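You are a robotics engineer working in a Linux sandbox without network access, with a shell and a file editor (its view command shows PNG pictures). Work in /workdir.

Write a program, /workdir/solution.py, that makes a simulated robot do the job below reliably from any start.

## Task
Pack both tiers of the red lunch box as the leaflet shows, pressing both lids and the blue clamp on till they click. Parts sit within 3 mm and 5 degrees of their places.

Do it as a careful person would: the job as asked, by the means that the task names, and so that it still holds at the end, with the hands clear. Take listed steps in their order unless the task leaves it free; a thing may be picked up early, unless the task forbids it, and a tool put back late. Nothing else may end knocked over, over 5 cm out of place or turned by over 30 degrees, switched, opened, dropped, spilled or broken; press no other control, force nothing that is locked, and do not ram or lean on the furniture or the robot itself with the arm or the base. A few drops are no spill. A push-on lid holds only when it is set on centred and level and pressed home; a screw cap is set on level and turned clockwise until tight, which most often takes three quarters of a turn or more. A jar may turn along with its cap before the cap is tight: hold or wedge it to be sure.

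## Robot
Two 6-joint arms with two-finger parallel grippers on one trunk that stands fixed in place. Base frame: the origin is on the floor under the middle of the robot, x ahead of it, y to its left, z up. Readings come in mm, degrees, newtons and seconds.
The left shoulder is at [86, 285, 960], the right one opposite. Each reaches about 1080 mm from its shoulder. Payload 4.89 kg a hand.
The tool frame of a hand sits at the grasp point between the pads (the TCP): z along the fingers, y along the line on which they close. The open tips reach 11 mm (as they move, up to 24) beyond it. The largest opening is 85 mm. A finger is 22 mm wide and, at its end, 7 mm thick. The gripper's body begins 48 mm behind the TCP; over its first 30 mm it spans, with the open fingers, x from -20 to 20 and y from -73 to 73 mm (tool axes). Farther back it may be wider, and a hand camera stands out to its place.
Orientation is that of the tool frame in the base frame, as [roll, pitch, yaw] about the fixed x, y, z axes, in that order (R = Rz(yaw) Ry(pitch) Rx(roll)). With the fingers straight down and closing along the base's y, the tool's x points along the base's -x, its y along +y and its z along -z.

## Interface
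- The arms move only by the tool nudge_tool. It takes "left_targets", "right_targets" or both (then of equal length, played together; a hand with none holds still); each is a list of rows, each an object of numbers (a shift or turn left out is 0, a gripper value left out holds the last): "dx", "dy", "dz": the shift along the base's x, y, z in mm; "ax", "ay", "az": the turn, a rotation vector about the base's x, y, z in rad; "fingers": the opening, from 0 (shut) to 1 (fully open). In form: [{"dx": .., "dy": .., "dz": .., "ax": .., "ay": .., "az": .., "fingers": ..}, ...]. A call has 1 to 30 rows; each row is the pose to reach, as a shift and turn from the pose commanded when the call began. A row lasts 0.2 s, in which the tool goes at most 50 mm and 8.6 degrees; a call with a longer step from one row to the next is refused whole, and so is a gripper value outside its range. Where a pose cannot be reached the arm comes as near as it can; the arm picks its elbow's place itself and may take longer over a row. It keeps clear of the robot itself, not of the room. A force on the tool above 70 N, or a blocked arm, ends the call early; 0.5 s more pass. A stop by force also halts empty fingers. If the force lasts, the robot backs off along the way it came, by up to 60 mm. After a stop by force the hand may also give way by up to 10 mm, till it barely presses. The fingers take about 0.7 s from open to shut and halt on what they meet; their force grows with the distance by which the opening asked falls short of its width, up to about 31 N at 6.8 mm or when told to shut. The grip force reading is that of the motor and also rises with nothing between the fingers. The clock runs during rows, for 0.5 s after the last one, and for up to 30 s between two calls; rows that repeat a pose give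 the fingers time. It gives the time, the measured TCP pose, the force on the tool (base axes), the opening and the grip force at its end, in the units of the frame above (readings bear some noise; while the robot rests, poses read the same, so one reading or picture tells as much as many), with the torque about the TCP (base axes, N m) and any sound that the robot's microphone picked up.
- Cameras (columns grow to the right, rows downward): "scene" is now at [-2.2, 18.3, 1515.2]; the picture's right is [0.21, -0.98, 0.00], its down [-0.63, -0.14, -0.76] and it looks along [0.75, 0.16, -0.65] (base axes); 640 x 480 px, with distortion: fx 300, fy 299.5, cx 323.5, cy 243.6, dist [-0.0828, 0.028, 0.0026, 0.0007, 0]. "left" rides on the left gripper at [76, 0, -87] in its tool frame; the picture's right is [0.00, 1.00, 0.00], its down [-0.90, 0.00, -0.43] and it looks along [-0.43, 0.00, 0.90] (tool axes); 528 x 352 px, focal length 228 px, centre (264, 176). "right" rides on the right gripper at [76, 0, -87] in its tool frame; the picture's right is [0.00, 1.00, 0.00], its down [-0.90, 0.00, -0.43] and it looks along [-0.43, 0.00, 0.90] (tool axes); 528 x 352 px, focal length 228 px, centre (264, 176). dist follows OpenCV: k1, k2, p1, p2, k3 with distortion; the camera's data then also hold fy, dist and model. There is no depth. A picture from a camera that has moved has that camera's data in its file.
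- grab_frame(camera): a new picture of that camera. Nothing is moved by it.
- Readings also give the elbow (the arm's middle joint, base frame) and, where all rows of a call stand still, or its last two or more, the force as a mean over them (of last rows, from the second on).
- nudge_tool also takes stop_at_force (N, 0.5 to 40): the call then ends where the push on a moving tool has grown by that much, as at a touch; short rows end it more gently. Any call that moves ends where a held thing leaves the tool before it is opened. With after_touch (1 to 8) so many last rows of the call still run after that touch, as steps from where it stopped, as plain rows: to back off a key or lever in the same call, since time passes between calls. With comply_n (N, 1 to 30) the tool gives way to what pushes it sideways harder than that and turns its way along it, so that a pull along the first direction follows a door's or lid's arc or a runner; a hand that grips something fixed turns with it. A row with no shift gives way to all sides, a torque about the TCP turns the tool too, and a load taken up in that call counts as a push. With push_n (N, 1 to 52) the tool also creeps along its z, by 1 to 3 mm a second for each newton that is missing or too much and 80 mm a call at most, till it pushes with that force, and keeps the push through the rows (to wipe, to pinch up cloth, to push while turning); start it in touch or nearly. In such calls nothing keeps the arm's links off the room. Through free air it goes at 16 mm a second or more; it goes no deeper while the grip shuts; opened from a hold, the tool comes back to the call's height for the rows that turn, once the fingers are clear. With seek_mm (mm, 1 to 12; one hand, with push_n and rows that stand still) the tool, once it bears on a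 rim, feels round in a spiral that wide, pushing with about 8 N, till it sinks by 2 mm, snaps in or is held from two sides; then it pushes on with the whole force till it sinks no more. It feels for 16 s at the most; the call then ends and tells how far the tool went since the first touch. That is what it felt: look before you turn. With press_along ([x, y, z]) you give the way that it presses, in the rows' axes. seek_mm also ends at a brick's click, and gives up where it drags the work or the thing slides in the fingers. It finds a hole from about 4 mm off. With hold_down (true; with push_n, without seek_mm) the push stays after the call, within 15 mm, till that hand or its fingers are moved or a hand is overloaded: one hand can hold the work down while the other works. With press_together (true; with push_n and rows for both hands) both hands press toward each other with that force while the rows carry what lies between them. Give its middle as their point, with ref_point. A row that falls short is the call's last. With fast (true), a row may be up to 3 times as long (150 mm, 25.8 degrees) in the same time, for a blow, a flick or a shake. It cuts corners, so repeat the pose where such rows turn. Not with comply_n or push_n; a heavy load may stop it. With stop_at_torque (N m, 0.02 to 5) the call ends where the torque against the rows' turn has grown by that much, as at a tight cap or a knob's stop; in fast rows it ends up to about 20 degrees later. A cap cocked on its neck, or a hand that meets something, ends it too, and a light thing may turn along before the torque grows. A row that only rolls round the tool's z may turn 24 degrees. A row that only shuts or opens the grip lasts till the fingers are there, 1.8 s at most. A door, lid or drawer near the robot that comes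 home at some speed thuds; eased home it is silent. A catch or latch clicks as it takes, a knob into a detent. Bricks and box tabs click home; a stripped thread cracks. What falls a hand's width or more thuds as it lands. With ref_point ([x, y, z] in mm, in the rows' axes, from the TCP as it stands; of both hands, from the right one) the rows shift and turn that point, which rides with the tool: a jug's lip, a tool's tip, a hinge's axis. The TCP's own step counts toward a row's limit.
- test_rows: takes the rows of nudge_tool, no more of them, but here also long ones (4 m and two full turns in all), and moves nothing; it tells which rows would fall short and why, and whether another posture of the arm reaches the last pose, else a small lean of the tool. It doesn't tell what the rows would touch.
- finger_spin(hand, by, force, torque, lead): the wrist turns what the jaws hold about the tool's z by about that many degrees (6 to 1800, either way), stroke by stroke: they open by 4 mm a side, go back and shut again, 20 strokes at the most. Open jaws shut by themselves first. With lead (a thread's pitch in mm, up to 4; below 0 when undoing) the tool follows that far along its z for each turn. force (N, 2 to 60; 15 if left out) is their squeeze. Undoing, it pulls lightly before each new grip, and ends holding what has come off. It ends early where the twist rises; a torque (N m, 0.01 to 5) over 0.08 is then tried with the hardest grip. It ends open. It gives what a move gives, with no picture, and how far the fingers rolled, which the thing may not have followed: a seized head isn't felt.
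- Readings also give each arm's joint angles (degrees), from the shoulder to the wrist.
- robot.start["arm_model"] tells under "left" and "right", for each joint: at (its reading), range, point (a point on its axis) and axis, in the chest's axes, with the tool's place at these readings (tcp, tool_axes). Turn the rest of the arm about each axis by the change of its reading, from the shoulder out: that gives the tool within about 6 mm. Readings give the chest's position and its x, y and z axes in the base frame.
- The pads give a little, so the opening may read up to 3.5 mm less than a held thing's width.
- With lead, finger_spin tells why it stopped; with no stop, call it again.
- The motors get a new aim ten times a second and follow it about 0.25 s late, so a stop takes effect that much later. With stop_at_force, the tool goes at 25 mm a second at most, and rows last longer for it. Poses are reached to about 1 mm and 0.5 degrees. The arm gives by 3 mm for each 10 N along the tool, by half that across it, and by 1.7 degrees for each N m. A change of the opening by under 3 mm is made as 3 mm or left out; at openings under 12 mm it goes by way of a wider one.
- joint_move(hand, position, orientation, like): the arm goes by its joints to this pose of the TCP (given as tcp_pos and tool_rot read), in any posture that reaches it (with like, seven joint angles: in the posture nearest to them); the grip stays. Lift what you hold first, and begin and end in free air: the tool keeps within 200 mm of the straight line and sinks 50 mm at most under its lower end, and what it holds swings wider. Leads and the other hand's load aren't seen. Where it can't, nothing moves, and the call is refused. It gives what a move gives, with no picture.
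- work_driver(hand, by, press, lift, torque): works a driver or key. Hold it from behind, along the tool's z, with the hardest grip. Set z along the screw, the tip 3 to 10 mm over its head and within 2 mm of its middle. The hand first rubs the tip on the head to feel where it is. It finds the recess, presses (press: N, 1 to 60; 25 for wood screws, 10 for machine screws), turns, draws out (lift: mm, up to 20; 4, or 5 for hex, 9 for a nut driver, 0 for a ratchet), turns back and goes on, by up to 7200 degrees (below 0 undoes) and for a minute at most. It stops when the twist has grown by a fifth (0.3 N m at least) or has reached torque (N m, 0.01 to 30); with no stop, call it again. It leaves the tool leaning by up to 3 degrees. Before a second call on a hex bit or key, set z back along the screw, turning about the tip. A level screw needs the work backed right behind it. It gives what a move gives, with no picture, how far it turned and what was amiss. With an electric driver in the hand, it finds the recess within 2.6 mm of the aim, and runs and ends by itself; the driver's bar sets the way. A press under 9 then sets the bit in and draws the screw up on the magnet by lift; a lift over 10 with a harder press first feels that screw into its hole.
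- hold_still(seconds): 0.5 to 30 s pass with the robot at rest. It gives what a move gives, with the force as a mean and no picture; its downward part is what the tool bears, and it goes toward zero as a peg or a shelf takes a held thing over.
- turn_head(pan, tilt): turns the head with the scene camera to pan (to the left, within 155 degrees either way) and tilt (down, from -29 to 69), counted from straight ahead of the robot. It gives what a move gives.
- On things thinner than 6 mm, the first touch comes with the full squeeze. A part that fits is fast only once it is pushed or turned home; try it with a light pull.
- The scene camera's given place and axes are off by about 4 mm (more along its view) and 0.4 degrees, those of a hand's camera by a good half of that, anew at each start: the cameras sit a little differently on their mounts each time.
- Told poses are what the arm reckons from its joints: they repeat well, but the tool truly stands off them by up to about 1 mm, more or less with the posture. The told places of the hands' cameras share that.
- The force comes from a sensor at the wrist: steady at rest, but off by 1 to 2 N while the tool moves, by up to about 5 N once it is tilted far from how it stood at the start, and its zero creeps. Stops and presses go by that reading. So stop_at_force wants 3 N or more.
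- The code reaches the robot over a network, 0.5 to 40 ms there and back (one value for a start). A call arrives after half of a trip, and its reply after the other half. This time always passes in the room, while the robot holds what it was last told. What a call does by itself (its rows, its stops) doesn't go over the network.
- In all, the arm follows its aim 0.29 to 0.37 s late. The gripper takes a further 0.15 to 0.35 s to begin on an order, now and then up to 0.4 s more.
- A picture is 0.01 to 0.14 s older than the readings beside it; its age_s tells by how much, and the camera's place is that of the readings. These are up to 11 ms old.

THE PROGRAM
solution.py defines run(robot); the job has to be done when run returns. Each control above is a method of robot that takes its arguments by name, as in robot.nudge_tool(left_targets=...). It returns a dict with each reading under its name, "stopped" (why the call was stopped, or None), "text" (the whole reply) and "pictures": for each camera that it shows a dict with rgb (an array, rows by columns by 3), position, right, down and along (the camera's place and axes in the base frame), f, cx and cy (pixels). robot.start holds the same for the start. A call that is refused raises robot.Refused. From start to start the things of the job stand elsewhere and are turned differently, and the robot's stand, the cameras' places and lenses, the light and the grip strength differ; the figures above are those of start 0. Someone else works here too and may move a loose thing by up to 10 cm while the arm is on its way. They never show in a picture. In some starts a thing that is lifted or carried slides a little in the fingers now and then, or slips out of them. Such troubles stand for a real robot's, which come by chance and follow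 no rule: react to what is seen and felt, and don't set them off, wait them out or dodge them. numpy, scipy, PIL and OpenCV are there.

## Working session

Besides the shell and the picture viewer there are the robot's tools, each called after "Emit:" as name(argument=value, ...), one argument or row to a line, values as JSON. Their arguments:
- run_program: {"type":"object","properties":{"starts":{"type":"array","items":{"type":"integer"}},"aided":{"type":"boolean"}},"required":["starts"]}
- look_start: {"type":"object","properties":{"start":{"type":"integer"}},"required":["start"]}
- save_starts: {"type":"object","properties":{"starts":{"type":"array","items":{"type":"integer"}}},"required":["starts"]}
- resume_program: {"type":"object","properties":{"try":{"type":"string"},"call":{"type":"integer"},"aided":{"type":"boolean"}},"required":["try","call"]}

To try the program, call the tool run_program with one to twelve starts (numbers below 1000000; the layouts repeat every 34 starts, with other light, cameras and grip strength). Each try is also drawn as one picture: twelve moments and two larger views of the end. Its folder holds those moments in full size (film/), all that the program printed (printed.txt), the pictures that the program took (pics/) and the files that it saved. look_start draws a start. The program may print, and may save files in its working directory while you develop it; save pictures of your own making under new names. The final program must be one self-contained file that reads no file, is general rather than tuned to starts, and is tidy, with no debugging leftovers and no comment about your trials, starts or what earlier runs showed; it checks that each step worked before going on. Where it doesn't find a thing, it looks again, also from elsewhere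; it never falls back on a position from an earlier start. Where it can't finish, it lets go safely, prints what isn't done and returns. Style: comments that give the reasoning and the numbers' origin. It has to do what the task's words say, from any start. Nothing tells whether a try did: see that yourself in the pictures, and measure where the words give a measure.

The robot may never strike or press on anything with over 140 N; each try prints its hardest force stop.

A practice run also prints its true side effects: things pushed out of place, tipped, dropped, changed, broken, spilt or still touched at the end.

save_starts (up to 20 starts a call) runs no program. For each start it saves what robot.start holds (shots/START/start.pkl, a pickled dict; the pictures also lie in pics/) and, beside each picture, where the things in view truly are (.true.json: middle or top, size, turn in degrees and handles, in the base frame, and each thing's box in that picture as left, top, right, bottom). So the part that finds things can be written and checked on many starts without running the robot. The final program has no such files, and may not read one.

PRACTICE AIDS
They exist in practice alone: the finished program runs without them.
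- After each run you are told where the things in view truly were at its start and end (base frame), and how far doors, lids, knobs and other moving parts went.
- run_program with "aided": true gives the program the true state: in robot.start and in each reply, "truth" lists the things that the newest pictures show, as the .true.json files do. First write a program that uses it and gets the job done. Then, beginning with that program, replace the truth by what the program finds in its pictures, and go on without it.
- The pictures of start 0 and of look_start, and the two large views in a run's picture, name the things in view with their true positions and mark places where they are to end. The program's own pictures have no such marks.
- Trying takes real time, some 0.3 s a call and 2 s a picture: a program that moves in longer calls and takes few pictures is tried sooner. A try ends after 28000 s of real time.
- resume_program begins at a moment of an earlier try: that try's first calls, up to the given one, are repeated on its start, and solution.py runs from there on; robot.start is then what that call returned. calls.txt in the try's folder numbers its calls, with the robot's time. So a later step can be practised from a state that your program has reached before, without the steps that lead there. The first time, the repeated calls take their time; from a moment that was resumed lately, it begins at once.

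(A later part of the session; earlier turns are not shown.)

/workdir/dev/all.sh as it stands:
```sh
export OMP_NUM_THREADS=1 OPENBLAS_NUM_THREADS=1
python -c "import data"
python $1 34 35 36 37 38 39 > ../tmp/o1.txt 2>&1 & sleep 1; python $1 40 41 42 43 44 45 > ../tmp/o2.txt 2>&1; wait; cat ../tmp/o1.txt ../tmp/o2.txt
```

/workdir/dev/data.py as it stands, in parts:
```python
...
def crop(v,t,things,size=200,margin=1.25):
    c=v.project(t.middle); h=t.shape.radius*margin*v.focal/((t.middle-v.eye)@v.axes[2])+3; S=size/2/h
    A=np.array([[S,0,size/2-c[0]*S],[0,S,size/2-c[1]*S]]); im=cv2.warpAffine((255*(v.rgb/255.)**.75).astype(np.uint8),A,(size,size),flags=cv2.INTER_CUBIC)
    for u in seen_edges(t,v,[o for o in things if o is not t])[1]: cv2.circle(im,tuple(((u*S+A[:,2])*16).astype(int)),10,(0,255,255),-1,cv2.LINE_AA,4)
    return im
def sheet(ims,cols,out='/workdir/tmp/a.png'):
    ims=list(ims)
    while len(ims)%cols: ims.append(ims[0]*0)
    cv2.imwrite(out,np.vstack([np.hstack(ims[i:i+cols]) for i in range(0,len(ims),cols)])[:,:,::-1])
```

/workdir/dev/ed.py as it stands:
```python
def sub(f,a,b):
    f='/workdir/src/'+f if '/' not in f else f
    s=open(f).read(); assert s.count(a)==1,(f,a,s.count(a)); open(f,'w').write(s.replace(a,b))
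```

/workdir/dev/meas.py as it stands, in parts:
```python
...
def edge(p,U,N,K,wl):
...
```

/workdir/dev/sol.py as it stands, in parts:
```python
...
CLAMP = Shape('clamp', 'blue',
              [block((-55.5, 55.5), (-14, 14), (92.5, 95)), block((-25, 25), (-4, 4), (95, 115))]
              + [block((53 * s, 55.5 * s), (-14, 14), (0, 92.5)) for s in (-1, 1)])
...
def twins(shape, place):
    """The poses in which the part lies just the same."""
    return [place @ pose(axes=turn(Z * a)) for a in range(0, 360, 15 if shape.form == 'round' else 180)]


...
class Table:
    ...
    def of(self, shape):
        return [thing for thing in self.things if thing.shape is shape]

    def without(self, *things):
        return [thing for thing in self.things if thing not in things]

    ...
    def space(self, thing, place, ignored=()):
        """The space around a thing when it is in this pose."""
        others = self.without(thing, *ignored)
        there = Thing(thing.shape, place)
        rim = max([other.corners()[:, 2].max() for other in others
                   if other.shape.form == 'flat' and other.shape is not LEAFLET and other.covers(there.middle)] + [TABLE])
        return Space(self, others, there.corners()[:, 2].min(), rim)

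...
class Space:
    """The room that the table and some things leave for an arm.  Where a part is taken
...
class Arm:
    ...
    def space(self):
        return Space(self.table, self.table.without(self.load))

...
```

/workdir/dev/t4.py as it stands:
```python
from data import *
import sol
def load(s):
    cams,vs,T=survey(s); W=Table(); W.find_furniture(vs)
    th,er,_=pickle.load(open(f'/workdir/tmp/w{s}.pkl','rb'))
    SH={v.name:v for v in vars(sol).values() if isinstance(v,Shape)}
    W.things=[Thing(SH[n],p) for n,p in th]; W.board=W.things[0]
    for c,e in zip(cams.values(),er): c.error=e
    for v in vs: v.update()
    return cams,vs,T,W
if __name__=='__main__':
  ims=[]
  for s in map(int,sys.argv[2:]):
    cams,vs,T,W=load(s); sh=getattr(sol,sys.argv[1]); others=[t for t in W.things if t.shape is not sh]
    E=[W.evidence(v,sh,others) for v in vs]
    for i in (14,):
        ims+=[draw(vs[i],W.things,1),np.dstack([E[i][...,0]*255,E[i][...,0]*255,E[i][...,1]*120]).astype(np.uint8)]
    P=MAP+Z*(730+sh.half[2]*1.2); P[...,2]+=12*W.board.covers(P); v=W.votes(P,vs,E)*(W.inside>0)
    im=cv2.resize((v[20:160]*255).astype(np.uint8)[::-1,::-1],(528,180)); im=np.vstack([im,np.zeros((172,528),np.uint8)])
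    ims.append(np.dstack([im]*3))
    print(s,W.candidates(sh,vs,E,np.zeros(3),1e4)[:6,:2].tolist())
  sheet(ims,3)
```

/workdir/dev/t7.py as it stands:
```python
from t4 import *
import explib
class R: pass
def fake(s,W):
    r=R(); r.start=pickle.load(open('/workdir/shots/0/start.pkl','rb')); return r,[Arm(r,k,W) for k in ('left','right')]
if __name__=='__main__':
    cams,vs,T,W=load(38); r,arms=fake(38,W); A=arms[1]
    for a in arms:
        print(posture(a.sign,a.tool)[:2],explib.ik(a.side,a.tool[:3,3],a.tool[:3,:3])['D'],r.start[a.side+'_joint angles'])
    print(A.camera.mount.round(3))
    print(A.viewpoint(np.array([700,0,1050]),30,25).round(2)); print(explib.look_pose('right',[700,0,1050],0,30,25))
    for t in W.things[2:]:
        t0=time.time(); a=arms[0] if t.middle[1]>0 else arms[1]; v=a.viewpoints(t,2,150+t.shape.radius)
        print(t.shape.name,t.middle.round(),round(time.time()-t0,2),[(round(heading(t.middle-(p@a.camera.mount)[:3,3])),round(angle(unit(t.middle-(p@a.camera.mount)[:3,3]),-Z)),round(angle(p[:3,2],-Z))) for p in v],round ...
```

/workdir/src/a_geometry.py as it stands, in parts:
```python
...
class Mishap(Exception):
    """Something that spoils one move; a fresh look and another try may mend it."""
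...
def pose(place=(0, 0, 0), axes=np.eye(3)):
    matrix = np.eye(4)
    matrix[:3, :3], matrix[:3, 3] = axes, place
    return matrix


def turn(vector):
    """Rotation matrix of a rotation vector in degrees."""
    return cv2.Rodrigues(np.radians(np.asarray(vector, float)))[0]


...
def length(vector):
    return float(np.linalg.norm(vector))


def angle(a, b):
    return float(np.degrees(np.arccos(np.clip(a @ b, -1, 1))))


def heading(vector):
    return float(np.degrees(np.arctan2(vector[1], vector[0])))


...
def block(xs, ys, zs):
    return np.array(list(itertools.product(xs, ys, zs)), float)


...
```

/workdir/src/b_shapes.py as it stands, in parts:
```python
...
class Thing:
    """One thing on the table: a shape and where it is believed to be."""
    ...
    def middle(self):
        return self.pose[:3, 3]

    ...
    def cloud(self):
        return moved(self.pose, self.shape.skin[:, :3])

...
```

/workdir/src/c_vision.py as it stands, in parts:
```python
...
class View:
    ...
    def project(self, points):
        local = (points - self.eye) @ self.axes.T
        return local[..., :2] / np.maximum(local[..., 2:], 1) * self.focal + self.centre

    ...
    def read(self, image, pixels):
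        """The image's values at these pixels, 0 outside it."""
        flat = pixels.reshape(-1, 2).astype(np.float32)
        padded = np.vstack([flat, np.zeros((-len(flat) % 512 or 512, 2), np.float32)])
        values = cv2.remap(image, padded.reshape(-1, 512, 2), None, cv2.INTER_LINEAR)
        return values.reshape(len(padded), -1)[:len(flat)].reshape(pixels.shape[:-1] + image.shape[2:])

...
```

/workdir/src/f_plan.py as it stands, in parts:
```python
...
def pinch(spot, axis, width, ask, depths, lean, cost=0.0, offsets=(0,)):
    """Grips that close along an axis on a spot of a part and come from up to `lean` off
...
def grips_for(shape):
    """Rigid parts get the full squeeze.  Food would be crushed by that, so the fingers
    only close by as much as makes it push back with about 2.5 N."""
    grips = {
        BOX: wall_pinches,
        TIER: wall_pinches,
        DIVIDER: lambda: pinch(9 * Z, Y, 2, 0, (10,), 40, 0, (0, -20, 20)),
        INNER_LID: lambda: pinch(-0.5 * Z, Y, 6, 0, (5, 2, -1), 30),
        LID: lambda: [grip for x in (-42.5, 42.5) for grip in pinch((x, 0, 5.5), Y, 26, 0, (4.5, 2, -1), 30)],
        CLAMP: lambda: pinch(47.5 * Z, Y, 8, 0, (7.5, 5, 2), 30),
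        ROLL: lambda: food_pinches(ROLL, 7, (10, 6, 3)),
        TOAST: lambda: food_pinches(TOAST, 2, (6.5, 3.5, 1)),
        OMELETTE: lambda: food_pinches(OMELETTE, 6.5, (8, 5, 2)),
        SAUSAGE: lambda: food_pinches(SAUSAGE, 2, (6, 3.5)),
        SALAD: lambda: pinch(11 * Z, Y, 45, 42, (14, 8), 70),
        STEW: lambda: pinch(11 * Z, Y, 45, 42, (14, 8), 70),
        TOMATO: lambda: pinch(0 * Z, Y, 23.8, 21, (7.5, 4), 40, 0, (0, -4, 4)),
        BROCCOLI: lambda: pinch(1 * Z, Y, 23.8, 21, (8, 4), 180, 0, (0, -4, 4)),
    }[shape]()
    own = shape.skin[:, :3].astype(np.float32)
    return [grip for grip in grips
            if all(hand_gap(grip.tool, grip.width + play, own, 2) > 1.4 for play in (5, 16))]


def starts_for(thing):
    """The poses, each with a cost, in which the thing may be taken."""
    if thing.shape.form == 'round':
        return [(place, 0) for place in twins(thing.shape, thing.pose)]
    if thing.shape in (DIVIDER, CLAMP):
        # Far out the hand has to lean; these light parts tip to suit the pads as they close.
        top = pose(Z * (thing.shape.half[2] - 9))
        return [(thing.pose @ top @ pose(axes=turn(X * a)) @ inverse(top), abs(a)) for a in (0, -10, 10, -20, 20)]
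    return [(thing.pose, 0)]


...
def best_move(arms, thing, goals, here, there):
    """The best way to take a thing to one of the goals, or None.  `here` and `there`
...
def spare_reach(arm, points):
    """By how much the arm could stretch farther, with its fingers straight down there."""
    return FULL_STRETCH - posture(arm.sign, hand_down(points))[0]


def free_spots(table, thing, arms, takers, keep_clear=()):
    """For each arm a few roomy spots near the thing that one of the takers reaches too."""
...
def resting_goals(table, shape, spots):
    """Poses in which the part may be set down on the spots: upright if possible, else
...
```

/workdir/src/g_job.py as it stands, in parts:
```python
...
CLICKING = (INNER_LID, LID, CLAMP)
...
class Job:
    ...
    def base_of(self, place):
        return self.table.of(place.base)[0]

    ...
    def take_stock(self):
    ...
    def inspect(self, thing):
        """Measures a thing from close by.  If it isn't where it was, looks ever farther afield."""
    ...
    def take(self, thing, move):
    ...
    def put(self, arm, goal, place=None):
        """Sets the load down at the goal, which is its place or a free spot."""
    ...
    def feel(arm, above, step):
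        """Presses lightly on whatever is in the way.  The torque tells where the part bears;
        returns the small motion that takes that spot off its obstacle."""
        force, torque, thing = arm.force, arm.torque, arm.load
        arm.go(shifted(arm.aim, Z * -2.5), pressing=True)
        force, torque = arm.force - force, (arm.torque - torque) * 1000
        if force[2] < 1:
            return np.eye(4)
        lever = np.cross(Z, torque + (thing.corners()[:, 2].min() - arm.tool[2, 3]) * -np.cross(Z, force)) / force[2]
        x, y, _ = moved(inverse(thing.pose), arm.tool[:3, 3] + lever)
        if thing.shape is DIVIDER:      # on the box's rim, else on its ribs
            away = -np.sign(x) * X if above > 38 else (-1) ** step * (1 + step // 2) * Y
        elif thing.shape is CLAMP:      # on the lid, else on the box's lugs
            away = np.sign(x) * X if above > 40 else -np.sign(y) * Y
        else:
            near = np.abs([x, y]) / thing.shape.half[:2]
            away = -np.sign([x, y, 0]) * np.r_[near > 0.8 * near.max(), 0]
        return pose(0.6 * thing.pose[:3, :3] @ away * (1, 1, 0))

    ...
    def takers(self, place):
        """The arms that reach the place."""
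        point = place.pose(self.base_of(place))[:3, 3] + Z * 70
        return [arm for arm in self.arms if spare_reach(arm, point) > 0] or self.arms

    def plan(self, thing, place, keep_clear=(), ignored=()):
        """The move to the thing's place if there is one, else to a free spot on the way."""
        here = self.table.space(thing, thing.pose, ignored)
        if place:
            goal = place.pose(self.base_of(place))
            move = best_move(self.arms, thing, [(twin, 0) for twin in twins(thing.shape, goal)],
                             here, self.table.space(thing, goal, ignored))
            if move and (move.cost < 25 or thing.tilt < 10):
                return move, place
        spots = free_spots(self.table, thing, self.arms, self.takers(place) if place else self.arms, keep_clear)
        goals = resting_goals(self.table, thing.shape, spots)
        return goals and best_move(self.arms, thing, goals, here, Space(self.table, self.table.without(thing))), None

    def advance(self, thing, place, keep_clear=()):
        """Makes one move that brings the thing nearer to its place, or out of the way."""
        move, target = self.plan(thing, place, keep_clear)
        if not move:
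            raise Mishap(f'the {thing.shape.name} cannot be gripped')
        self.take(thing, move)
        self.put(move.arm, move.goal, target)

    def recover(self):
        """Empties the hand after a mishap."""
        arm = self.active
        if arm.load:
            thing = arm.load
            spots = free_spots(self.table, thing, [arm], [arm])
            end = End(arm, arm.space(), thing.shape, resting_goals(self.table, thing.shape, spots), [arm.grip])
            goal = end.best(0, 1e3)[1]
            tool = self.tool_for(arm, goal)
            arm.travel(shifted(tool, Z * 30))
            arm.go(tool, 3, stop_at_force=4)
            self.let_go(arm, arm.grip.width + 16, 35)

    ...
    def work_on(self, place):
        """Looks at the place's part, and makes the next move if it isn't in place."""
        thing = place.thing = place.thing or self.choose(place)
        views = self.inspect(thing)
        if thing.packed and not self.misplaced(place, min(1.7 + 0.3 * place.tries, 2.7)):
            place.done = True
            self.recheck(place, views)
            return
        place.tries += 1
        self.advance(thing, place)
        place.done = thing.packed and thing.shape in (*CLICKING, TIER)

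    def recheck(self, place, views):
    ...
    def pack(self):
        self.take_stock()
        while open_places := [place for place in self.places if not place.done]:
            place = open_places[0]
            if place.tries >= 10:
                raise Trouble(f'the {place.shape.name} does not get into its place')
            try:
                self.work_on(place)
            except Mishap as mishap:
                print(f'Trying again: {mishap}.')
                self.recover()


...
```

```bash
            enough = self.gap(arm, shifted(tool, Z * height), opening, enough) if enough > 0 else enough
        return enough

    def widest(self, arm, tool, width):
        """The opening that leaves the fingers as much room outside as toward the part."""
        return max((width + 2 * play for play in (1.5, 2, 3, 4, 5, 6.5, 8)), key=lambda opening: min(
            (opening - width) / 2, self.shaft(arm, tool, opening) + (opening - width) / 8))

'''+s[b:]
open('../src/e_arm.py','w').write(s)
sub('e_arm.py',"        self.load, self.hold = None, None       # the held part, and its pose in the tool frame\n","        self.load = self.hold = self.grip = None    # the held part, its pose in the tool frame, the grip\n        self.clicks = 0\n")
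sub('e_arm.py',"        self.bias = 0.0                         # added","        self.bias = 0.0                             # added")
sub('e_arm.py',"self.clicked = any(","self.clicks += any(")
sub('e_arm.py',"        gap = space.gap(self, tool, round(self.opening))\n","        opening = round(self.opening)\n        gap = min(space.gap(self, tool, opening), space.headroom(moved(tool, hand_corners(opening))))\n")
sub('e_arm.py','''                views.append(self.look())
                if self.load:
                    views[-1].ignore(self.load)
''','''                views.append(self.look())
''')
sub('e_arm.py','''        if not self.load:
            self.set_fingers(OPEN)
        views = []''','''        self.set_fingers(OPEN)
        views = []''')
sub('e_arm.py','''        space, others = self.space(), self.table.without(thing, self.load)
        # Straight ahead over or between the fingers, or past the side of a big load.
        rays = [(0, -0.18, 1), (0, 0.1, 1)]
        if self.load and self.load.shape.form == 'flat':
            rays += [(-0.65, -0.2, 1), (0.65, -0.2, 1)]
        options = []
        for course, slant, ray in itertools.product(range(0, 360, 30), (22, 34, 46), unit(np.array(rays))):''','''        space, others = self.space(), self.table.without(thing)
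        rays = unit(np.array([(0, -0.18, 1), (0, 0.1, 1)]))     # over the fingers or between them
        options = []
        for course, slant, ray in itertools.product(range(0, 360, 30), (22, 34, 46), rays):''')
sub('e_arm.py','''                view = View(None, self.camera, tool, self.opening)
                load = [Thing(self.load.shape, tool @ self.hold)] if self.load else []
                seen = seen_skin(thing, view, others + load, thing.shape.sparse)[1]
''','''                seen = seen_skin(thing, View(None, self.camera, tool, self.opening), others, thing.shape.sparse)[1]
''')
E
cat > t11.py <<'E'
# offline planner test
from t7 import *
np.set_printoptions(suppress=True,linewidth=200)
t0=time.time()
for sh,_ in STOCK: print(sh.name,len(grips_for(sh)),end='; ')
print(time.time()-t0)
for s in map(int,sys.argv[1:]):
    cams,vs,T,W=load(s); r,arms=fake(s,W); J=Job(r); J.table=W; J.arms=arms; W.face_box(vs)
    print('START',s,W.of(BOX)[0].middle.round(),round(heading(W.of(BOX)[0].pose[:3,0])))
    for p in J.places:
        th=p.thing=J.choose(p); line=f'  {p.shape.name:14s} {th.middle.round()} t{th.tilt:.0f}:'
        for k in range(4):
            t0=time.time(); m,tg=J.plan(th,p)
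            if not m: line+=' NONE'; break
            a,b=m.start@m.grip.tool,m.goal@m.grip.tool; h,t=W.space(th,th.pose),W.space(th,m.goal)
            line+=f' | {m.arm.side[0]} {"PLACE" if tg else m.goal[:2,3].round()} c{m.cost:.1f} g{m.grip.cost:.1f} w{m.grip.width:.0f} lean {angle(a[:3,2],-Z):.0f}>{angle(b[:3,2],-Z):.0f} gap {h.shaft(m.arm,a,m.grip.width+3):.1f}>{t.shaft(m.arm,b,m.grip.width+3):.1f} o+{h.widest(m.arm,a,m.grip.width)-m.grip.width:.0f}>{t.widest(m.arm,b,m.grip.width)-m.grip.width:.0f} {time.time()-t0:.1f}s'
            th.pose=m.goal
            if tg: break
        th.pose=p.pose(J.base_of(p)); th.packed=True; print(line)
E
export OMP_NUM_THREADS=1; python t11.py 38 34
```

```text
lunch box 96; red lid 44; upper tier 112; white lid 26; clamp 26; divider 46; salad cup 60; stew cup 60; omelette slice 1080; toast finger 1080; rice roll 1080; tomato 108; sausage 720; broccoli 432; 2.0761046409606934
START 38 [756.  76. 753.] -90
  divider        [643. 266. 748.] t1: | l PLACE c0.0 g0.0 w2 lean 1>0 gap 12.0>12.0 o+16>16 0.0s
  rice roll      [ 955. -256.  753.] t23: | r [640. 192.] c7.8 g4.8 w32 lean 7>30 gap 6.3>12.0 o+16>16 0.4s | l PLACE c1.5 g0.8 w52 lean 0>0 gap 12.0>6.1 o+16>10 0.2s
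  rice roll      [588. -34. 746.] t90: | l [640. 192.] c11.9 g0.8 w52 lean 40>50 gap 5.7>12.0 o+16>16 0.5s | l PLACE c0.8 g0.0 w52 lean 0>0 gap 12.0>6.0 o+16>10 0.1s
  rice roll      [ 600. -383.  747.] t177: | r [672. 244.] c25.6 g0.8 w52 lean 37>50 gap 12.0>9.5 o+16>16 0.4s | l [672. 244.] c12.8 g0.8 w52 lean 30>60 gap 6.2>12.0 o+10>16 0.7s | l PLACE c0.9 g0.0 w52 lean 0>0 gap 9.1>6.0 o+16>10 0.1s
  toast finger   [ 614. -139.  747.] t19: | l PLACE c3.7 g1.4 w52 lean 19>0 gap 6.6>6.0 o+16>10 0.3s
  toast finger   [ 741. -367.  749.] t17: | r PLACE c3.9 g0.6 w52 lean 17>0 gap 11.1>3.2 o+16>8 0.1s
  white lid      [697. 574. 741.] t0: | l PLACE c0.0 g0.0 w6 lean 0>0 gap 12.0>12.0 o+16>16 0.0s
  upper tier     [827. 297. 753.] t0: | l PLACE c0.0 g0.0 w3 lean 0>0 gap 12.0>12.0 o+16>16 0.0s
  salad cup      [ 755. -175.  756.] t0: | r PLACE c0.6 g0.0 w45 lean 10>10 gap 12.0>9.5 o+16>16 0.2s
  stew cup       [ 807. -366.  751.] t30: | r PLACE c1.5 g0.0 w45 lean 20>10 gap 9.7>9.5 o+16>16 0.2s
  omelette slice [589.  38. 743.] t1: | l PLACE c1.4 g0.8 w40 lean 1>0 gap 12.0>6.8 o+16>16 0.1s
  omelette slice [ 665. -268.  756.] t1: | r PLACE c5.1 g0.8 w40 lean 1>0 gap 12.0>1.8 o+16>6 0.5s
  sausage        [922. 122. 739.] t0: | l PLACE c7.6 g1.3 w44 lean 10>10 gap 12.0>1.1 o+16>4 0.2s
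  sausage        [ 779. -101.  751.] t0: | r PLACE c2.9 g0.0 w44 lean 0>0 gap 12.0>2.8 o+16>16 0.3s
  broccoli       [841. -23. 742.] t0: | r PLACE c14.1 g0.8 w24 lean 10>10 gap 1.7>0.3 o+16>3 2.1s
  broccoli       [ 882. -214.  754.] t0: | r PLACE c6.9 g0.7 w24 lean 0>0 gap 12.0>0.9 o+16>3 2.3s
  tomato         [867.  42. 741.] t0: | l PLACE c7.6 g0.7 w24 lean 0>0 gap 11.6>0.9 o+16>3 3.3s
  tomato         [ 921. -324.  753.] t0: | r PLACE c6.9 g0.7 w24 lean 0>0 gap 12.0>0.9 o+16>3 1.4s
  red lid        [912. 492. 741.] t0: | l PLACE c0.0 g0.0 w26 lean 0>0 gap 12.0>12.0 o+16>16 0.0s
  clamp          [961. 301. 787.] t0: | l PLACE c5.1 g1.1 w8 lean 10>10 gap 12.0>3.3 o+16>6 0.1s
START 34 [755. 229. 753.] -175
  divider        [579. 206. 747.] t0: | l PLACE c0.0 g0.0 w2 lean 0>0 gap 12.0>12.0 o+16>16 0.0s
  rice roll      [952. 116. 746.] t5: | l PLACE c5.3 g1.4 w52 lean 15>20 gap 12.0>5.3 o+16>13 0.1s
  rice roll      [ 730. -286.  746.] t3: | l PLACE c5.4 g1.4 w52 lean 23>20 gap 11.1>5.0 o+16>13 0.1s
  rice roll      [ 885. -261.  747.] t179: | r [816. -20.] c26.2 g0.8 w52 lean 49>40 gap 10.7>12.0 o+16>16 0.3s | l [816. -20.] c11.1 g0.8 w52 lean 40>50 gap 12.0>12.0 o+16>16 0.4s | l PLACE c0.8 g0.0 w52 lean 0>0 gap 12.0>6.0 o+16>10 0.1s
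  toast finger   [732. -66. 752.] t0: | l PLACE c2.0 g0.0 w52 lean 0>0 gap 12.0>3.7 o+16>8 0.1s
  toast finger   [689. 107. 747.] t15: | l PLACE c3.7 g0.6 w52 lean 15>0 gap 10.2>3.2 o+16>8 0.3s
  white lid      [713. 570. 741.] t0: | l PLACE c0.0 g0.0 w6 lean 0>0 gap 12.0>12.0 o+16>16 0.0s
  upper tier     [724. 381. 753.] t0: | l PLACE c0.0 g0.0 w3 lean 0>0 gap 12.0>12.0 o+16>16 0.0s
  salad cup      [917. 244. 743.] t0: | l PLACE c0.1 g0.0 w45 lean 0>0 gap 11.9>10.8 o+16>16 0.1s
  stew cup       [676.  10. 755.] t0: | l PLACE c0.1 g0.0 w45 lean 0>0 gap 12.0>10.6 o+16>16 0.1s
  omelette slice [ 587. -143.  742.] t0: | l PLACE c1.4 g0.8 w40 lean 0>0 gap 12.0>6.8 o+16>16 0.1s
  omelette slice [880. 140. 741.] t90: | l [820. -12.] c16.4 g0.6 w40 lean 7>0 gap 9.6>12.0 o+16>16 0.5s | l [820. -12.] c15.0 g0.0 w40 lean 0>0 gap 12.0>12.0 o+16>16 0.2s | l [820. -12.] c15.0 g0.0 w40 lean 0>0 gap 12.0>12.0 o+16>16 0.2s | l [820. -12.] c15.0 g0.0 w40 lean 0>0 gap 12.0>12.0 o+16>16 0.2s
  sausage        [ 854. -108.  751.] t0: | l PLACE c15.0 g1.3 w44 lean 30>30 gap 12.0>0.3 o+16>3 0.1s
  sausage        [ 987. -218.  740.] t7: | r [780. -76.] c5.2 g1.3 w44 lean 27>20 gap 12.0>12.0 o+16>16 0.2s | l PLACE c2.9 g0.0 w44 lean 0>0 gap 12.0>2.8 o+16>16 0.2s
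  broccoli       [785.  63. 754.] t0: | l PLACE c6.9 g0.7 w24 lean 0>0 gap 12.0>0.9 o+16>3 3.8s
  broccoli       [ 759. -184.  754.] t0: | r PLACE c7.5 g0.7 w24 lean 0>0 gap 12.0>0.9 o+16>3 3.2s
  tomato         [ 709. -168.  753.] t0: | l PLACE c6.9 g0.7 w24 lean 0>0 gap 12.0>0.9 o+16>3 1.4s
  tomato         [ 592. -211.  741.] t0: | l PLACE c6.9 g0.7 w24 lean 0>0 gap 12.0>0.9 o+16>3 2.2s
  red lid        [938. 588. 741.] t0: | l PLACE c0.0 g0.0 w26 lean 0>0 gap 12.0>12.0 o+16>16 0.0s
  clamp          [1033.  357.  788.] t0: | l PLACE c24.3 g1.1 w8 lean 20>0 gap 12.0>4.0 o+16>6 0.1s
```

```bash
cd /workdir/dev && cat > t12.py <<'E'
from t4 import *
ims=[]
for s in (34,36,38,41):
    cams,vs,T,W=load(s); c=W.of(CLAMP)[0]; print(s,c.middle.round(),heading(c.pose[:3,0]),W.edge[:,0].max())
    for v in sorted([v for v in vs if v.read(v.free,v.project(c.middle+Z*45))],key=lambda v:length(v.eye-c.middle))[:2]: ims.append(crop(v,c,W.things,400,1.0))
for n in ('clamp_grip','clamp_after','clamp_look30','clamp_look-50'):
    p=pickle.load(open(f'/workdir/runs/011_start28/{n}.pkl','rb')); ims.append(cv2.resize(p['rgb'][:,88:440],(400,400),interpolation=cv2.INTER_CUBIC))
sheet(ims,4)
E
python t12.py
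```

```text
34 [1033.  357.  788.] 95.07026288574153 1096.0
36 [1002.  393.  787.] 118.82544114670267 1096.0
38 [961. 301. 787.] 97.12265742403748 1096.0
41 [979. 301. 787.] 95.652782860961 1096.0
```

View /workdir/tmp/a.png

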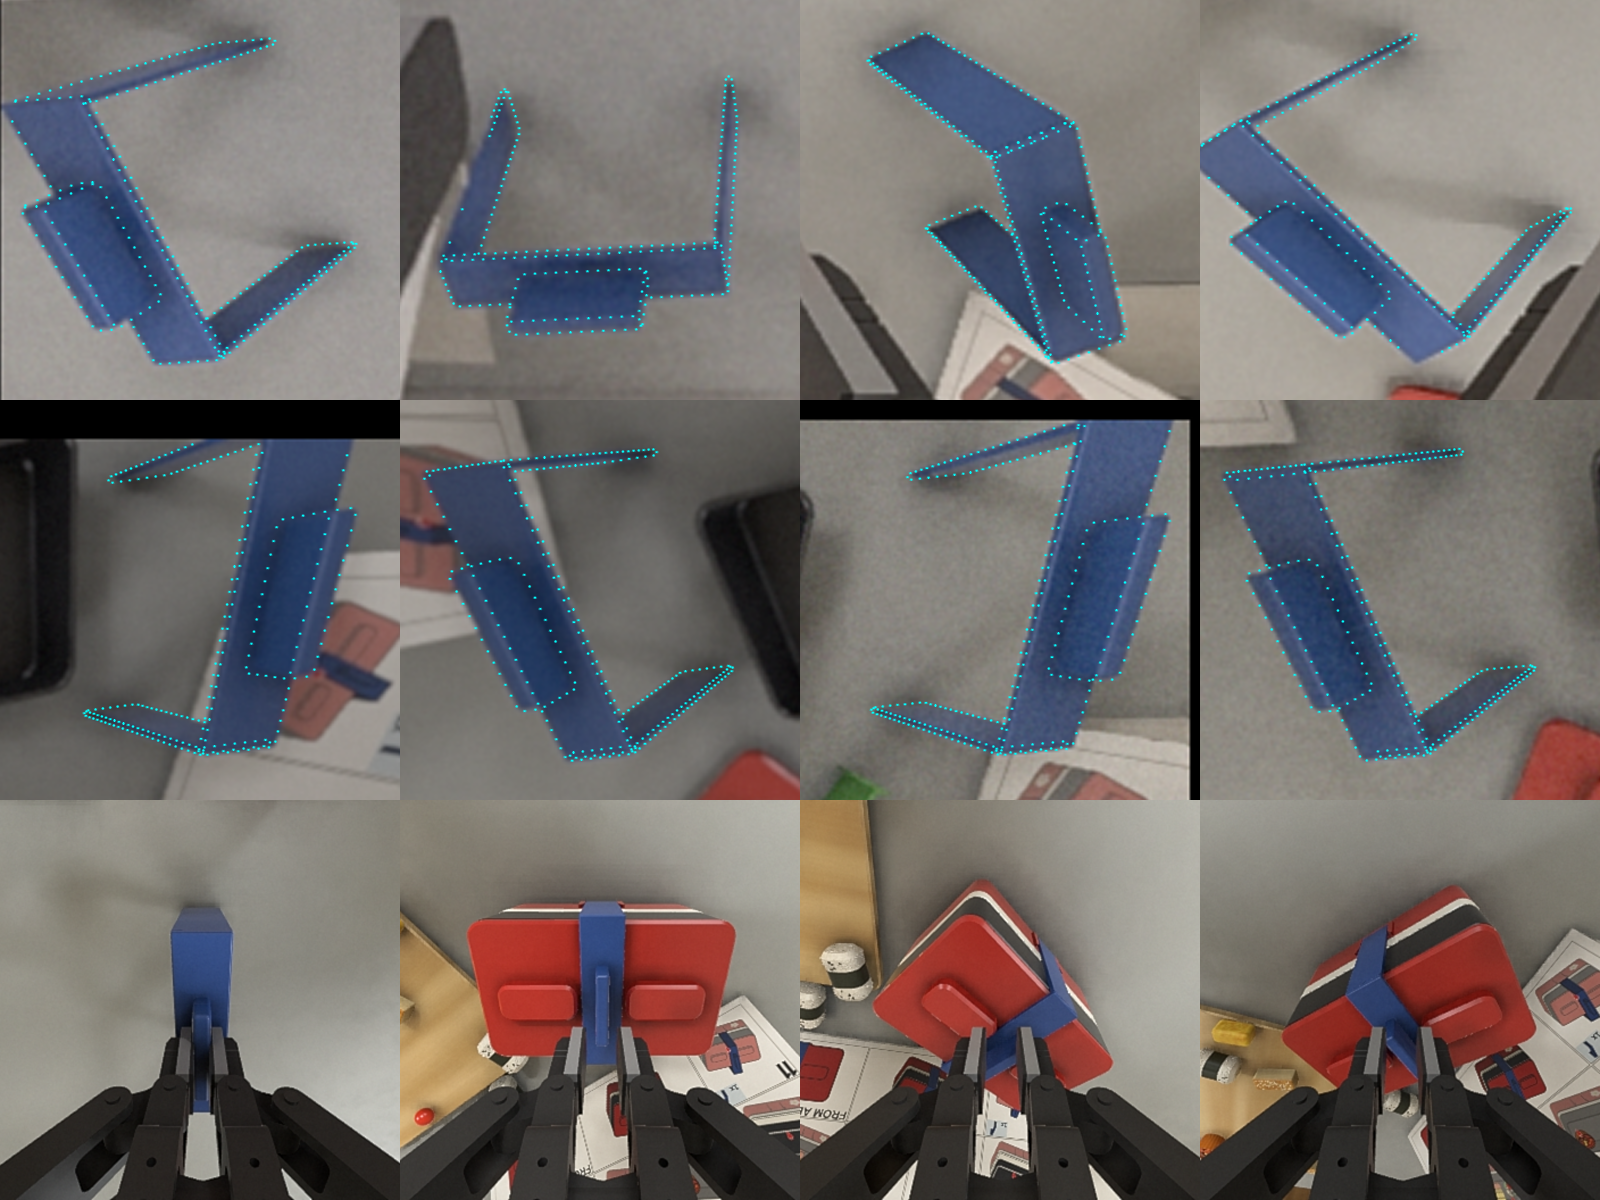

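```bash
cd /workdir/dev && python - <<'E'
from ed import sub
sub('f_plan.py',"CLAMP: lambda: pinch(47.5 * Z, Y, 8, 0, (7.5, 5, 2), 30),","CLAMP: lambda: pinch(47.5 * Z, Y, 8, 0, (7.5, 5, 2), 30) + pinch(47.5 * Z, X, 50, 0, (7, 4.5, 2), 40, 6),")
sub('f_plan.py',"(6.5, 3.5, 1))","(6.5, 3.5, 1, -2))")
sub('f_plan.py',"(8, 5, 2))","(8, 5, 2, -1))")
sub('f_plan.py','''    if thing.shape in (DIVIDER, CLAMP):
        # Far out the hand has to lean; these light parts tip to suit the pads as they close.''','''    if thing.shape is DIVIDER:
        # Far out the hand has to lean; this light part tips to suit the pads as they close.''')
open('../src/f_plan.py','a').write('''

def nearer_box(table, arms, places):
    """The nearest free pose of the box in which the arms reach all its places, and the
    food that lies there.  A big part has to be reached by an arm that can fetch it."""
    box = table.of(BOX)[0]
    food = [thing for thing in table.things if thing.shape.form != 'flat' and not thing.packed]
    room = table.room(table.without(box, *food))
    options = np.array([pose(box.middle + shift, turn(Z * yaw) @ box.pose[:3, :3])
                        for shift in block(np.arange(-200, 41, 10), np.arange(-160, 161, 10), [0])
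                        for yaw in range(-90, 91, 15)])
    spare = np.full(len(options), np.inf)
    for place in places:
        points = options[:, :3] @ place.local[:, 3] + Z * (place.level - TABLE + 2 * place.shape.half[2] + 45)
        points[:, 2] += 60 * (place.shape is CLAMP)
        fetchers = [arm for arm in arms if place.shape.form != 'flat' or place.shape is DIVIDER
                    or any(spare_reach(arm, thing.middle) > -60 for thing in table.of(place.shape))]
        spare = np.minimum(spare, np.max([spare_reach(arm, points) for arm in fetchers or arms], axis=0))
    rim = np.einsum('pij,nj->pni', options[:, :3, :3], block(np.linspace(-86, 86, 9), np.linspace(-54, 54, 7), [0]))
    cells = np.clip(((rim + options[:, None, :3, 3] - MAP[0, 0])[..., :2] / CELL).round().astype(int), 0, np.array(room.shape) - 1)
    gaps = room[cells[..., 0], cells[..., 1]].min(1)
    local = np.einsum('pji,pnj->pni', options[:, :3, :3], np.array([thing.middle for thing in food]) - options[:, None, :3, 3])
    in_way = (np.abs(local[..., :2]) < BOX.half[:2] + np.array([thing.shape.radius + 4 for thing in food])[:, None]).all(-1)
    travel = np.linalg.norm(options[:, :3, 3] - box.middle, axis=1) + 30 * np.linalg.norm(options[:, :3, 0] - box.pose[:3, 0], axis=1)
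    cost = travel + 60 * in_way.sum(1) + 4 * np.maximum(18 - gaps, 0) + np.where(spare > 15, 0, 300 - 10 * spare) + 1e4 * (gaps < 8)
    cost[np.argmin(travel)] = 0 if spare[np.argmin(travel)] > 5 else 1e3
    best = np.argmin(cost)
    return options[best], [thing for thing, near in zip(food, in_way[best] & (travel[best] > 1)) if near]
''')
s=open('../src/g_job.py').read()
a=s.index('    def plan(self'); b=s.index('    def recover(self')
s=s[:a]+'''    def direct(self, thing, start, place, ignored=()):
        goal = place.pose(self.base_of(place))
        return best_move(self.arms, Thing(thing.shape, start), [(twin, 0) for twin in twins(thing.shape, goal)],
                         self.table.space(thing, start, ignored), self.table.space(thing, goal, ignored))

    def aside(self, thing, takers, keep_clear=(), ignored=()):
        goals = resting_goals(self.table, thing.shape, free_spots(self.table, thing, self.arms, takers, keep_clear))
        return best_move(self.arms, thing, goals, self.table.space(thing, thing.pose, ignored),
                         Space(self.table, self.table.without(thing))) if goals else None

    def plan(self, thing, place, ignored=()):
        """The next move toward a place, and whether it gets there.  A detour by a free spot
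        is worth it where it saves much leaning or squeezing."""
        direct = self.direct(thing, thing.pose, place, ignored)
        if direct and direct.cost < 11:
            return direct, True
        detour = self.aside(thing, self.takers(place), ignored=ignored)
        if detour and angle(detour.goal[:3, 2], Z) < 5:
            then = self.direct(thing, detour.goal, place, ignored)
            if not then or (direct and direct.cost < detour.cost + then.cost + 3):
                return direct, True
        return (direct, True) if direct and (not detour or direct.cost < detour.cost) else (detour, False)

    def carry(self, thing, move, place=None):
        if not move:
            raise Mishap(f'there is no way to move the {thing.shape.name}')
        self.take(thing, move)
        self.put(move.arm, move.goal, place)

    def make_room(self, thing, place):
        """Moves away a loose neighbour that keeps the hand from the thing or its place."""
        goal = Thing(thing.shape, place.pose(self.base_of(place)))
        loose = sorted((other for other in self.table.without(thing)[2:] if not other.packed), key=lambda other: min(
            cKDTree(other.cloud()).query([thing.middle + 30 * Z, goal.middle + 60 * Z])[0]))
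        for count in range(1, min(len(loose), 4) + 1):
            if self.plan(thing, place, loose[:count])[0]:
                blocker = loose[count - 1]
                self.inspect(blocker)
                self.carry(blocker, self.aside(blocker, self.arms, [Thing(LID, thing.pose), Thing(BOARD, goal.pose)]))
                return
        raise Mishap(f'the {thing.shape.name} cannot be gripped')

    def draw_box_near(self):
        """Makes the next move toward having the box within reach; returns whether it is."""
        box = self.table.of(BOX)[0]
        goal, in_way = nearer_box(self.table, self.arms, [place for place in self.places if not place.done])
        if np.allclose(goal, box.pose):
            return True
        thing = min(in_way, key=lambda thing: thing.tilt, default=box)
        self.inspect(thing)
        if in_way:
            self.carry(thing, self.aside(thing, self.arms, [Thing(BOX, goal @ pose(shift)) for shift in block((-12, 12), (-12, 12), [0])]))
        else:
            self.carry(box, best_move(self.arms, box, [(goal, 0)], self.table.space(box, box.pose), self.table.space(box, goal)))
            box.packed = True
            self.inspect(box)
        return False

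'''+s[b:]
open('../src/g_job.py','w').write(s)
sub('g_job.py','''        self.advance(thing, place)
        place.done = thing.packed and thing.shape in (*CLICKING, TIER)
''','''        move, arrives = self.plan(thing, place)
        if not move:
            self.make_room(thing, place)
            return
        self.carry(thing, move, place if arrives else None)
        place.done = arrives and thing.shape in (*CLICKING, TIER)
''')
sub('g_job.py','''        self.take_stock()
        while open_places''','''        self.take_stock()
        for _ in range(8):
            try:
                if self.draw_box_near():
                    break
            except Mishap as mishap:
                print(f'Trying again: {mishap}.')
                self.recover()
        while open_places''')
sub('/workdir/dev/t11.py',"    for p in J.places:\n","""    box=W.of(BOX)[0]; t0=time.time(); g,iw=nearer_box(W,arms,J.places)
    if not np.allclose(g,box.pose):
        print(' box ->',g[:3,3].round(),round(heading(g[:3,0])),[t.shape.name for t in iw],round(time.time()-t0,1))
        for t in iw:
            m=J.aside(t,arms,[Thing(BOX,g)]); print('   ',m and (m.cost,m.goal[:3,3])); t.pose=m.goal
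        m=best_move(arms,box,[(g,0)],W.space(box,box.pose),W.space(box,g)); print('   ',m and (m.cost,m.arm.side)); box.pose=g
    for p in J.places:
""")
sub('/workdir/dev/t11.py',"th.packed=True; print(line)","th.packed=True\n        if not m or k or m.cost>9: print(line)")
E
bash all.sh t11.py 2>&1 | cut -c1-330
```

```text
lunch box 96; red lid 44; upper tier 112; white lid 26; clamp 62; divider 46; salad cup 60; stew cup 60; omelette slice 1440; toast finger 1440; rice roll 1080; tomato 108; sausage 720; broccoli 432; 2.4125678539276123
START 34 [755. 229. 753.] -175
  rice roll      [ 885. -261.  747.] t179: | r [816. -20.] c26.2 g0.8 w52 lean 49>40 gap 10.7>12.0 o+16>16 0.4s | l [816. -20.] c11.1 g0.8 w52 lean 40>50 gap 12.0>12.0 o+16>16 0.4s | l PLACE c0.8 g0.0 w52 lean 0>0 gap 12.0>6.0 o+16>10 0.1s
  omelette slice [880. 140. 741.] t90: | l [820. -12.] c16.4 g0.6 w40 lean 7>0 gap 9.6>12.0 o+16>16 0.6s | l PLACE c19.2 g1.8 w40 lean 40>50 gap 7.8>0.6 o+16>3 0.9s
  sausage        [ 854. -108.  751.] t0: | r [788. -64.] c0.0 g0.0 w44 lean 0>0 gap 12.0>12.0 o+16>16 0.4s | l PLACE c7.2 g0.8 w44 lean 0>0 gap 12.0>0.8 o+16>3 0.2s
  sausage        [ 987. -218.  740.] t7: | r [780. -76.] c5.2 g1.3 w44 lean 27>20 gap 12.0>12.0 o+16>16 0.3s | l PLACE c2.9 g0.0 w44 lean 0>0 gap 12.0>2.8 o+16>16 0.2s
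  clamp          [1033.  357.  788.] t0: | l PLACE c10.3 g7.0 w50 lean 20>20 gap 12.0>5.8 o+16>16 0.0s
START 35 [776. 146. 753.] -94
  toast finger   [ 641. -353.  741.] t2: | r [692. -56.] c4.0 g4.0 w23 lean 2>0 gap 12.0>12.0 o+16>16 1.4s | l PLACE c3.1 g0.6 w52 lean 0>0 gap 12.0>3.2 o+16>8 0.6s
  omelette slice [971. 203. 742.] t0: | l [912. 224.] c4.1 g0.8 w40 lean 20>20 gap 10.9>12.0 o+16>16 0.8s | l PLACE c1.4 g0.8 w40 lean 0>0 gap 12.0>6.8 o+16>16 0.2s
  broccoli       [ 974. -303.  742.] t0: | r [ 748. -120.] c0.5 g0.0 w24 lean 10>10 gap 12.0>12.0 o+16>16 3.6s | l PLACE c6.9 g0.7 w24 lean 0>0 gap 12.0>0.9 o+16>3 2.6s
START 36 [774. 194. 753.] -95
  rice roll      [ 702. -289.  747.] t174: | r [ 736. -132.] c24.6 g0.8 w52 lean 44>40 gap 12.0>12.0 o+16>16 0.2s | l [ 736. -132.] c11.1 g0.8 w52 lean 40>50 gap 12.0>12.0 o+16>16 0.4s | l PLACE c0.8 g0.0 w52 lean 0>0 gap 12.0>6.0 o+16>10 0.1s
  broccoli       [ 811. -229.  754.] t0: | r PLACE c10.3 g0.8 w24 lean 10>10 gap 12.0>0.3 o+16>4 2.6s
  tomato         [ 594. -181.  741.] t0: | l PLACE c9.2 g0.7 w24 lean 0>0 gap 3.7>0.9 o+16>3 0.8s
START 37 [814. -16. 753.] -90
 box -> [804.  -6. 753.] -90 [] 0.3
    (np.float64(0.008135522070535618), 'left')
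  broccoli       [917. -27. 742.] t0: | r PLACE c12.4 g0.8 w24 lean 10>10 gap 7.5>0.3 o+16>3 11.8s
START 38 [756.  76. 753.] -90
  rice roll      [ 955. -256.  753.] t23: | r [640. 192.] c7.8 g4.8 w32 lean 7>30 gap 6.3>12.0 o+16>16 0.6s | l PLACE c1.5 g0.8 w52 lean 0>0 gap 12.0>6.1 o+16>10 0.2s
  rice roll      [588. -34. 746.] t90: | l [640. 192.] c11.9 g0.8 w52 lean 40>50 gap 5.7>12.0 o+16>16 0.5s | l PLACE c0.8 g0.0 w52 lean 0>0 gap 12.0>6.0 o+16>10 0.1s
  rice roll      [ 600. -383.  747.] t177: | r [672. 244.] c25.6 g0.8 w52 lean 37>50 gap 12.0>9.5 o+16>16 0.4s | l [672. 244.] c12.8 g0.8 w52 lean 30>60 gap 6.2>12.0 o+10>16 0.8s | l PLACE c0.9 g0.0 w52 lean 0>0 gap 9.1>6.0 o+16>10 0.1s
  broccoli       [841. -23. 742.] t0: | r PLACE c14.1 g0.8 w24 lean 10>10 gap 1.7>0.3 o+16>3 10.2s
START 39 [838. 143. 753.] 179
  rice roll      [ 961. -221.  746.] t90: | r [ 732. -140.] c15.5 g0.0 w52 lean 10>10 gap 11.6>12.0 o+16>16 0.2s | r [ 732. -140.] c11.1 g0.8 w52 lean 40>50 gap 12.0>12.0 o+16>16 0.3s | l PLACE c0.8 g0.0 w52 lean 0>0 gap 12.0>6.0 o+16>10 0.1s
  toast finger   [ 724. -322.  740.] t0: | r PLACE c10.3 g0.8 w52 lean 0>0 gap 2.5>1.5 o+6>13 0.3s
  sausage        [ 841. -265.  751.] t4: | r [ 724. -148.] c0.5 g0.5 w44 lean 4>0 gap 12.0>12.0 o+16>16 0.4s | l PLACE c2.9 g0.0 w44 lean 0>0 gap 12.0>2.8 o+16>16 0.2s
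  red lid        [999. 554. 741.] t0: NONE
lunch box 96; red lid 44; upper tier 112; white lid 26; clamp 62; divider 46; salad cup 60; stew cup 60; omelette slice 1440; toast finger 1440; rice roll 1080; tomato 108; sausage 720; broccoli 432; 2.4108667373657227
START 40 [758.  35. 753.] -96
  rice roll      [868. -66. 753.] t150: | l [848. 328.] c34.0 g1.4 w52 lean 24>10 gap 5.8>12.0 o+13>16 0.5s | l [848. 328.] c26.1 g0.8 w52 lean 40>50 gap 12.0>12.0 o+16>16 0.4s | l [848. 328.] c12.1 g0.8 w52 lean 40>50 gap 5.2>12.0 o+16>16 0.6s | l PLACE c0.8 g0.0 w52 lean 0>0 gap 12.0>6.0 o+16>10 0.1s
  rice roll      [886.  16. 745.] t180: | l [848. 328.] c29.0 g1.4 w52 lean 30>60 gap 4.6>11.6 o+16>16 0.5s | l [848. 328.] c12.1 g0.8 w52 lean 40>50 gap 5.2>12.0 o+16>16 0.6s | l PLACE c0.8 g0.0 w52 lean 0>0 gap 12.0>6.0 o+16>10 0.1s
  toast finger   [ 600. -408.  744.] t177: | r [ 688. -324.] c25.8 g1.1 w52 lean 37>50 gap 11.3>11.9 o+16>16 0.5s | r [632. -12.] c12.0 g1.7 w52 lean 40>50 gap 12.0>12.0 o+16>16 1.2s | l PLACE c3.5 g0.6 w52 lean 0>0 gap 7.3>3.2 o+16>8 0.6s
  omelette slice [ 596. -216.  744.] t6: | r PLACE c10.8 g1.8 w40 lean 14>10 gap 3.1>1.6 o+16>4 0.4s
  tomato         [ 973. -123.  741.] t0: | r [ 732. -140.] c2.6 g0.7 w24 lean 10>10 gap 12.0>12.0 o+16>16 5.9s | l PLACE c6.9 g0.7 w24 lean 0>0 gap 12.0>0.9 o+16>3 5.2s
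START 41 [758. 107. 753.] 105
  omelette slice [800.  -5. 741.] t90: | r [ 760. -100.] c16.3 g0.6 w40 lean 5>0 gap 6.4>12.0 o+16>16 0.5s | l [ 760. -100.] c15.0 g0.0 w40 lean 0>0 gap 12.0>12.0 o+16>16 0.4s | l [ 760. -100.] c15.0 g0.0 w40 lean 0>0 gap 12.0>12.0 o+16>16 0.4s | l [ 760. -100.] c15.0 g0.0 w40 lean 0>0 gap 12.0>12.0 o+16>16 0.3s
  sausage        [ 934. -288.  746.] t29: NONE
  broccoli       [944. -95. 742.] t0: | r [768. -92.] c1.4 g0.0 w24 lean 10>10 gap 8.2>12.0 o+16>16 7.5s | l PLACE c6.9 g0.7 w24 lean 0>0 gap 12.0>0.9 o+16>3 5.5s
  tomato         [ 877. -380.  743.] t15: | r PLACE c10.3 g0.7 w24 lean 13>10 gap 7.9>0.3 o+16>3 0.5s
START 42 [776. 194. 753.] -69
  toast finger   [ 612. -190.  743.] t174: | r [708.  -8.] c27.0 g2.5 w52 lean 44>40 gap 6.5>12.0 o+16>16 0.3s | l [708.  -8.] c11.4 g1.1 w52 lean 50>40 gap 12.0>12.0 o+16>16 0.8s | l PLACE c3.1 g0.6 w52 lean 0>0 gap 12.0>3.2 o+16>8 0.3s
  sausage        [ 937. -266.  746.] t33: NONE
  broccoli       [ 732. -291.  742.] t0: | r [ 696. -180.] c0.0 g0.0 w24 lean 0>0 gap 12.0>12.0 o+16>16 5.0s | l PLACE c6.9 g0.7 w24 lean 0>0 gap 12.0>0.9 o+16>3 2.5s
  tomato         [ 769. -182.  753.] t0: | r [ 728. -144.] c0.0 g0.0 w24 lean 0>0 gap 12.0>12.0 o+16>16 3.8s | l PLACE c6.9 g0.7 w24 lean 0>0 gap 12.0>0.9 o+16>3 2.1s
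  tomato         [841.  28. 751.] t25: | l [828.   4.] c2.0 g0.7 w24 lean 7>20 gap 12.0>12.0 o+16>16 4.6s | l PLACE c6.9 g0.7 w24 lean 0>0 gap 12.0>0.9 o+16>3 3.7s
  clamp          [1035.  375.  787.] t0: | l PLACE c10.7 g7.0 w50 lean 20>20 gap 12.0>5.8 o+16>16 0.0s
START 43 [786.  87. 753.] -152
  rice roll      [967. -59. 745.] t0: | r PLACE c11.2 g2.2 w52 lean 30>30 gap 6.6>2.7 o+16>8 0.6s
  sausage        [ 966. -135.  740.] t2: | r PLACE c9.3 g1.3 w44 lean 11>10 gap 8.3>1.1 o+16>4 0.1s
  tomato         [ 734. -396.  741.] t0: | r [ 672. -204.] c0.0 g0.0 w24 lean 0>0 gap 12.0>12.0 o+16>16 3.2s | l PLACE c6.9 g0.7 w24 lean 0>0 gap 12.0>0.9 o+16>3 2.2s
START 44 [775. 220. 753.] -89
  rice roll      [963.  53. 746.] t1: | l PLACE c11.0 g2.2 w52 lean 30>30 gap 12.0>2.8 o+16>8 0.2s
  toast finger   [ 918. -113.  748.] t16: | r [ 740. -128.] c6.7 g5.1 w23 lean 7>20 gap 7.5>12.0 o+16>16 0.8s | l PLACE c3.1 g0.6 w52 lean 0>0 gap 12.0>3.2 o+16>8 0.4s
  sausage        [ 861. -260.  741.] t3: | r [ 732. -140.] c6.5 g4.5 w18 lean 12>10 gap 4.6>12.0 o+13>16 0.4s | l PLACE c2.9 g0.0 w44 lean 0>0 gap 12.0>2.8 o+16>16 0.1s
  broccoli       [ 777. -212.  755.] t3: | l PLACE c10.1 g0.8 w24 lean 13>10 gap 12.0>0.3 o+16>3 1.3s
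  broccoli       [962. -24. 743.] t11: | r [840.  24.] c2.6 g0.8 w24 lean 21>10 gap 12.0>12.0 o+16>16 5.0s | l PLACE c6.9 g0.7 w24 lean 0>0 gap 12.0>0.9 o+16>3 3.7s
START 45 [791. 123. 753.] 179
  sausage        [934.  29. 740.] t3: NONE
  tomato         [ 713. -329.  741.] t0: | r [ 676. -200.] c0.0 g0.0 w24 lean 0>0 gap 12.0>12.0 o+16>16 3.0s | l PLACE c6.9 g0.7 w24 lean 0>0 gap 12.0>0.9 o+16>3 1.9s
```

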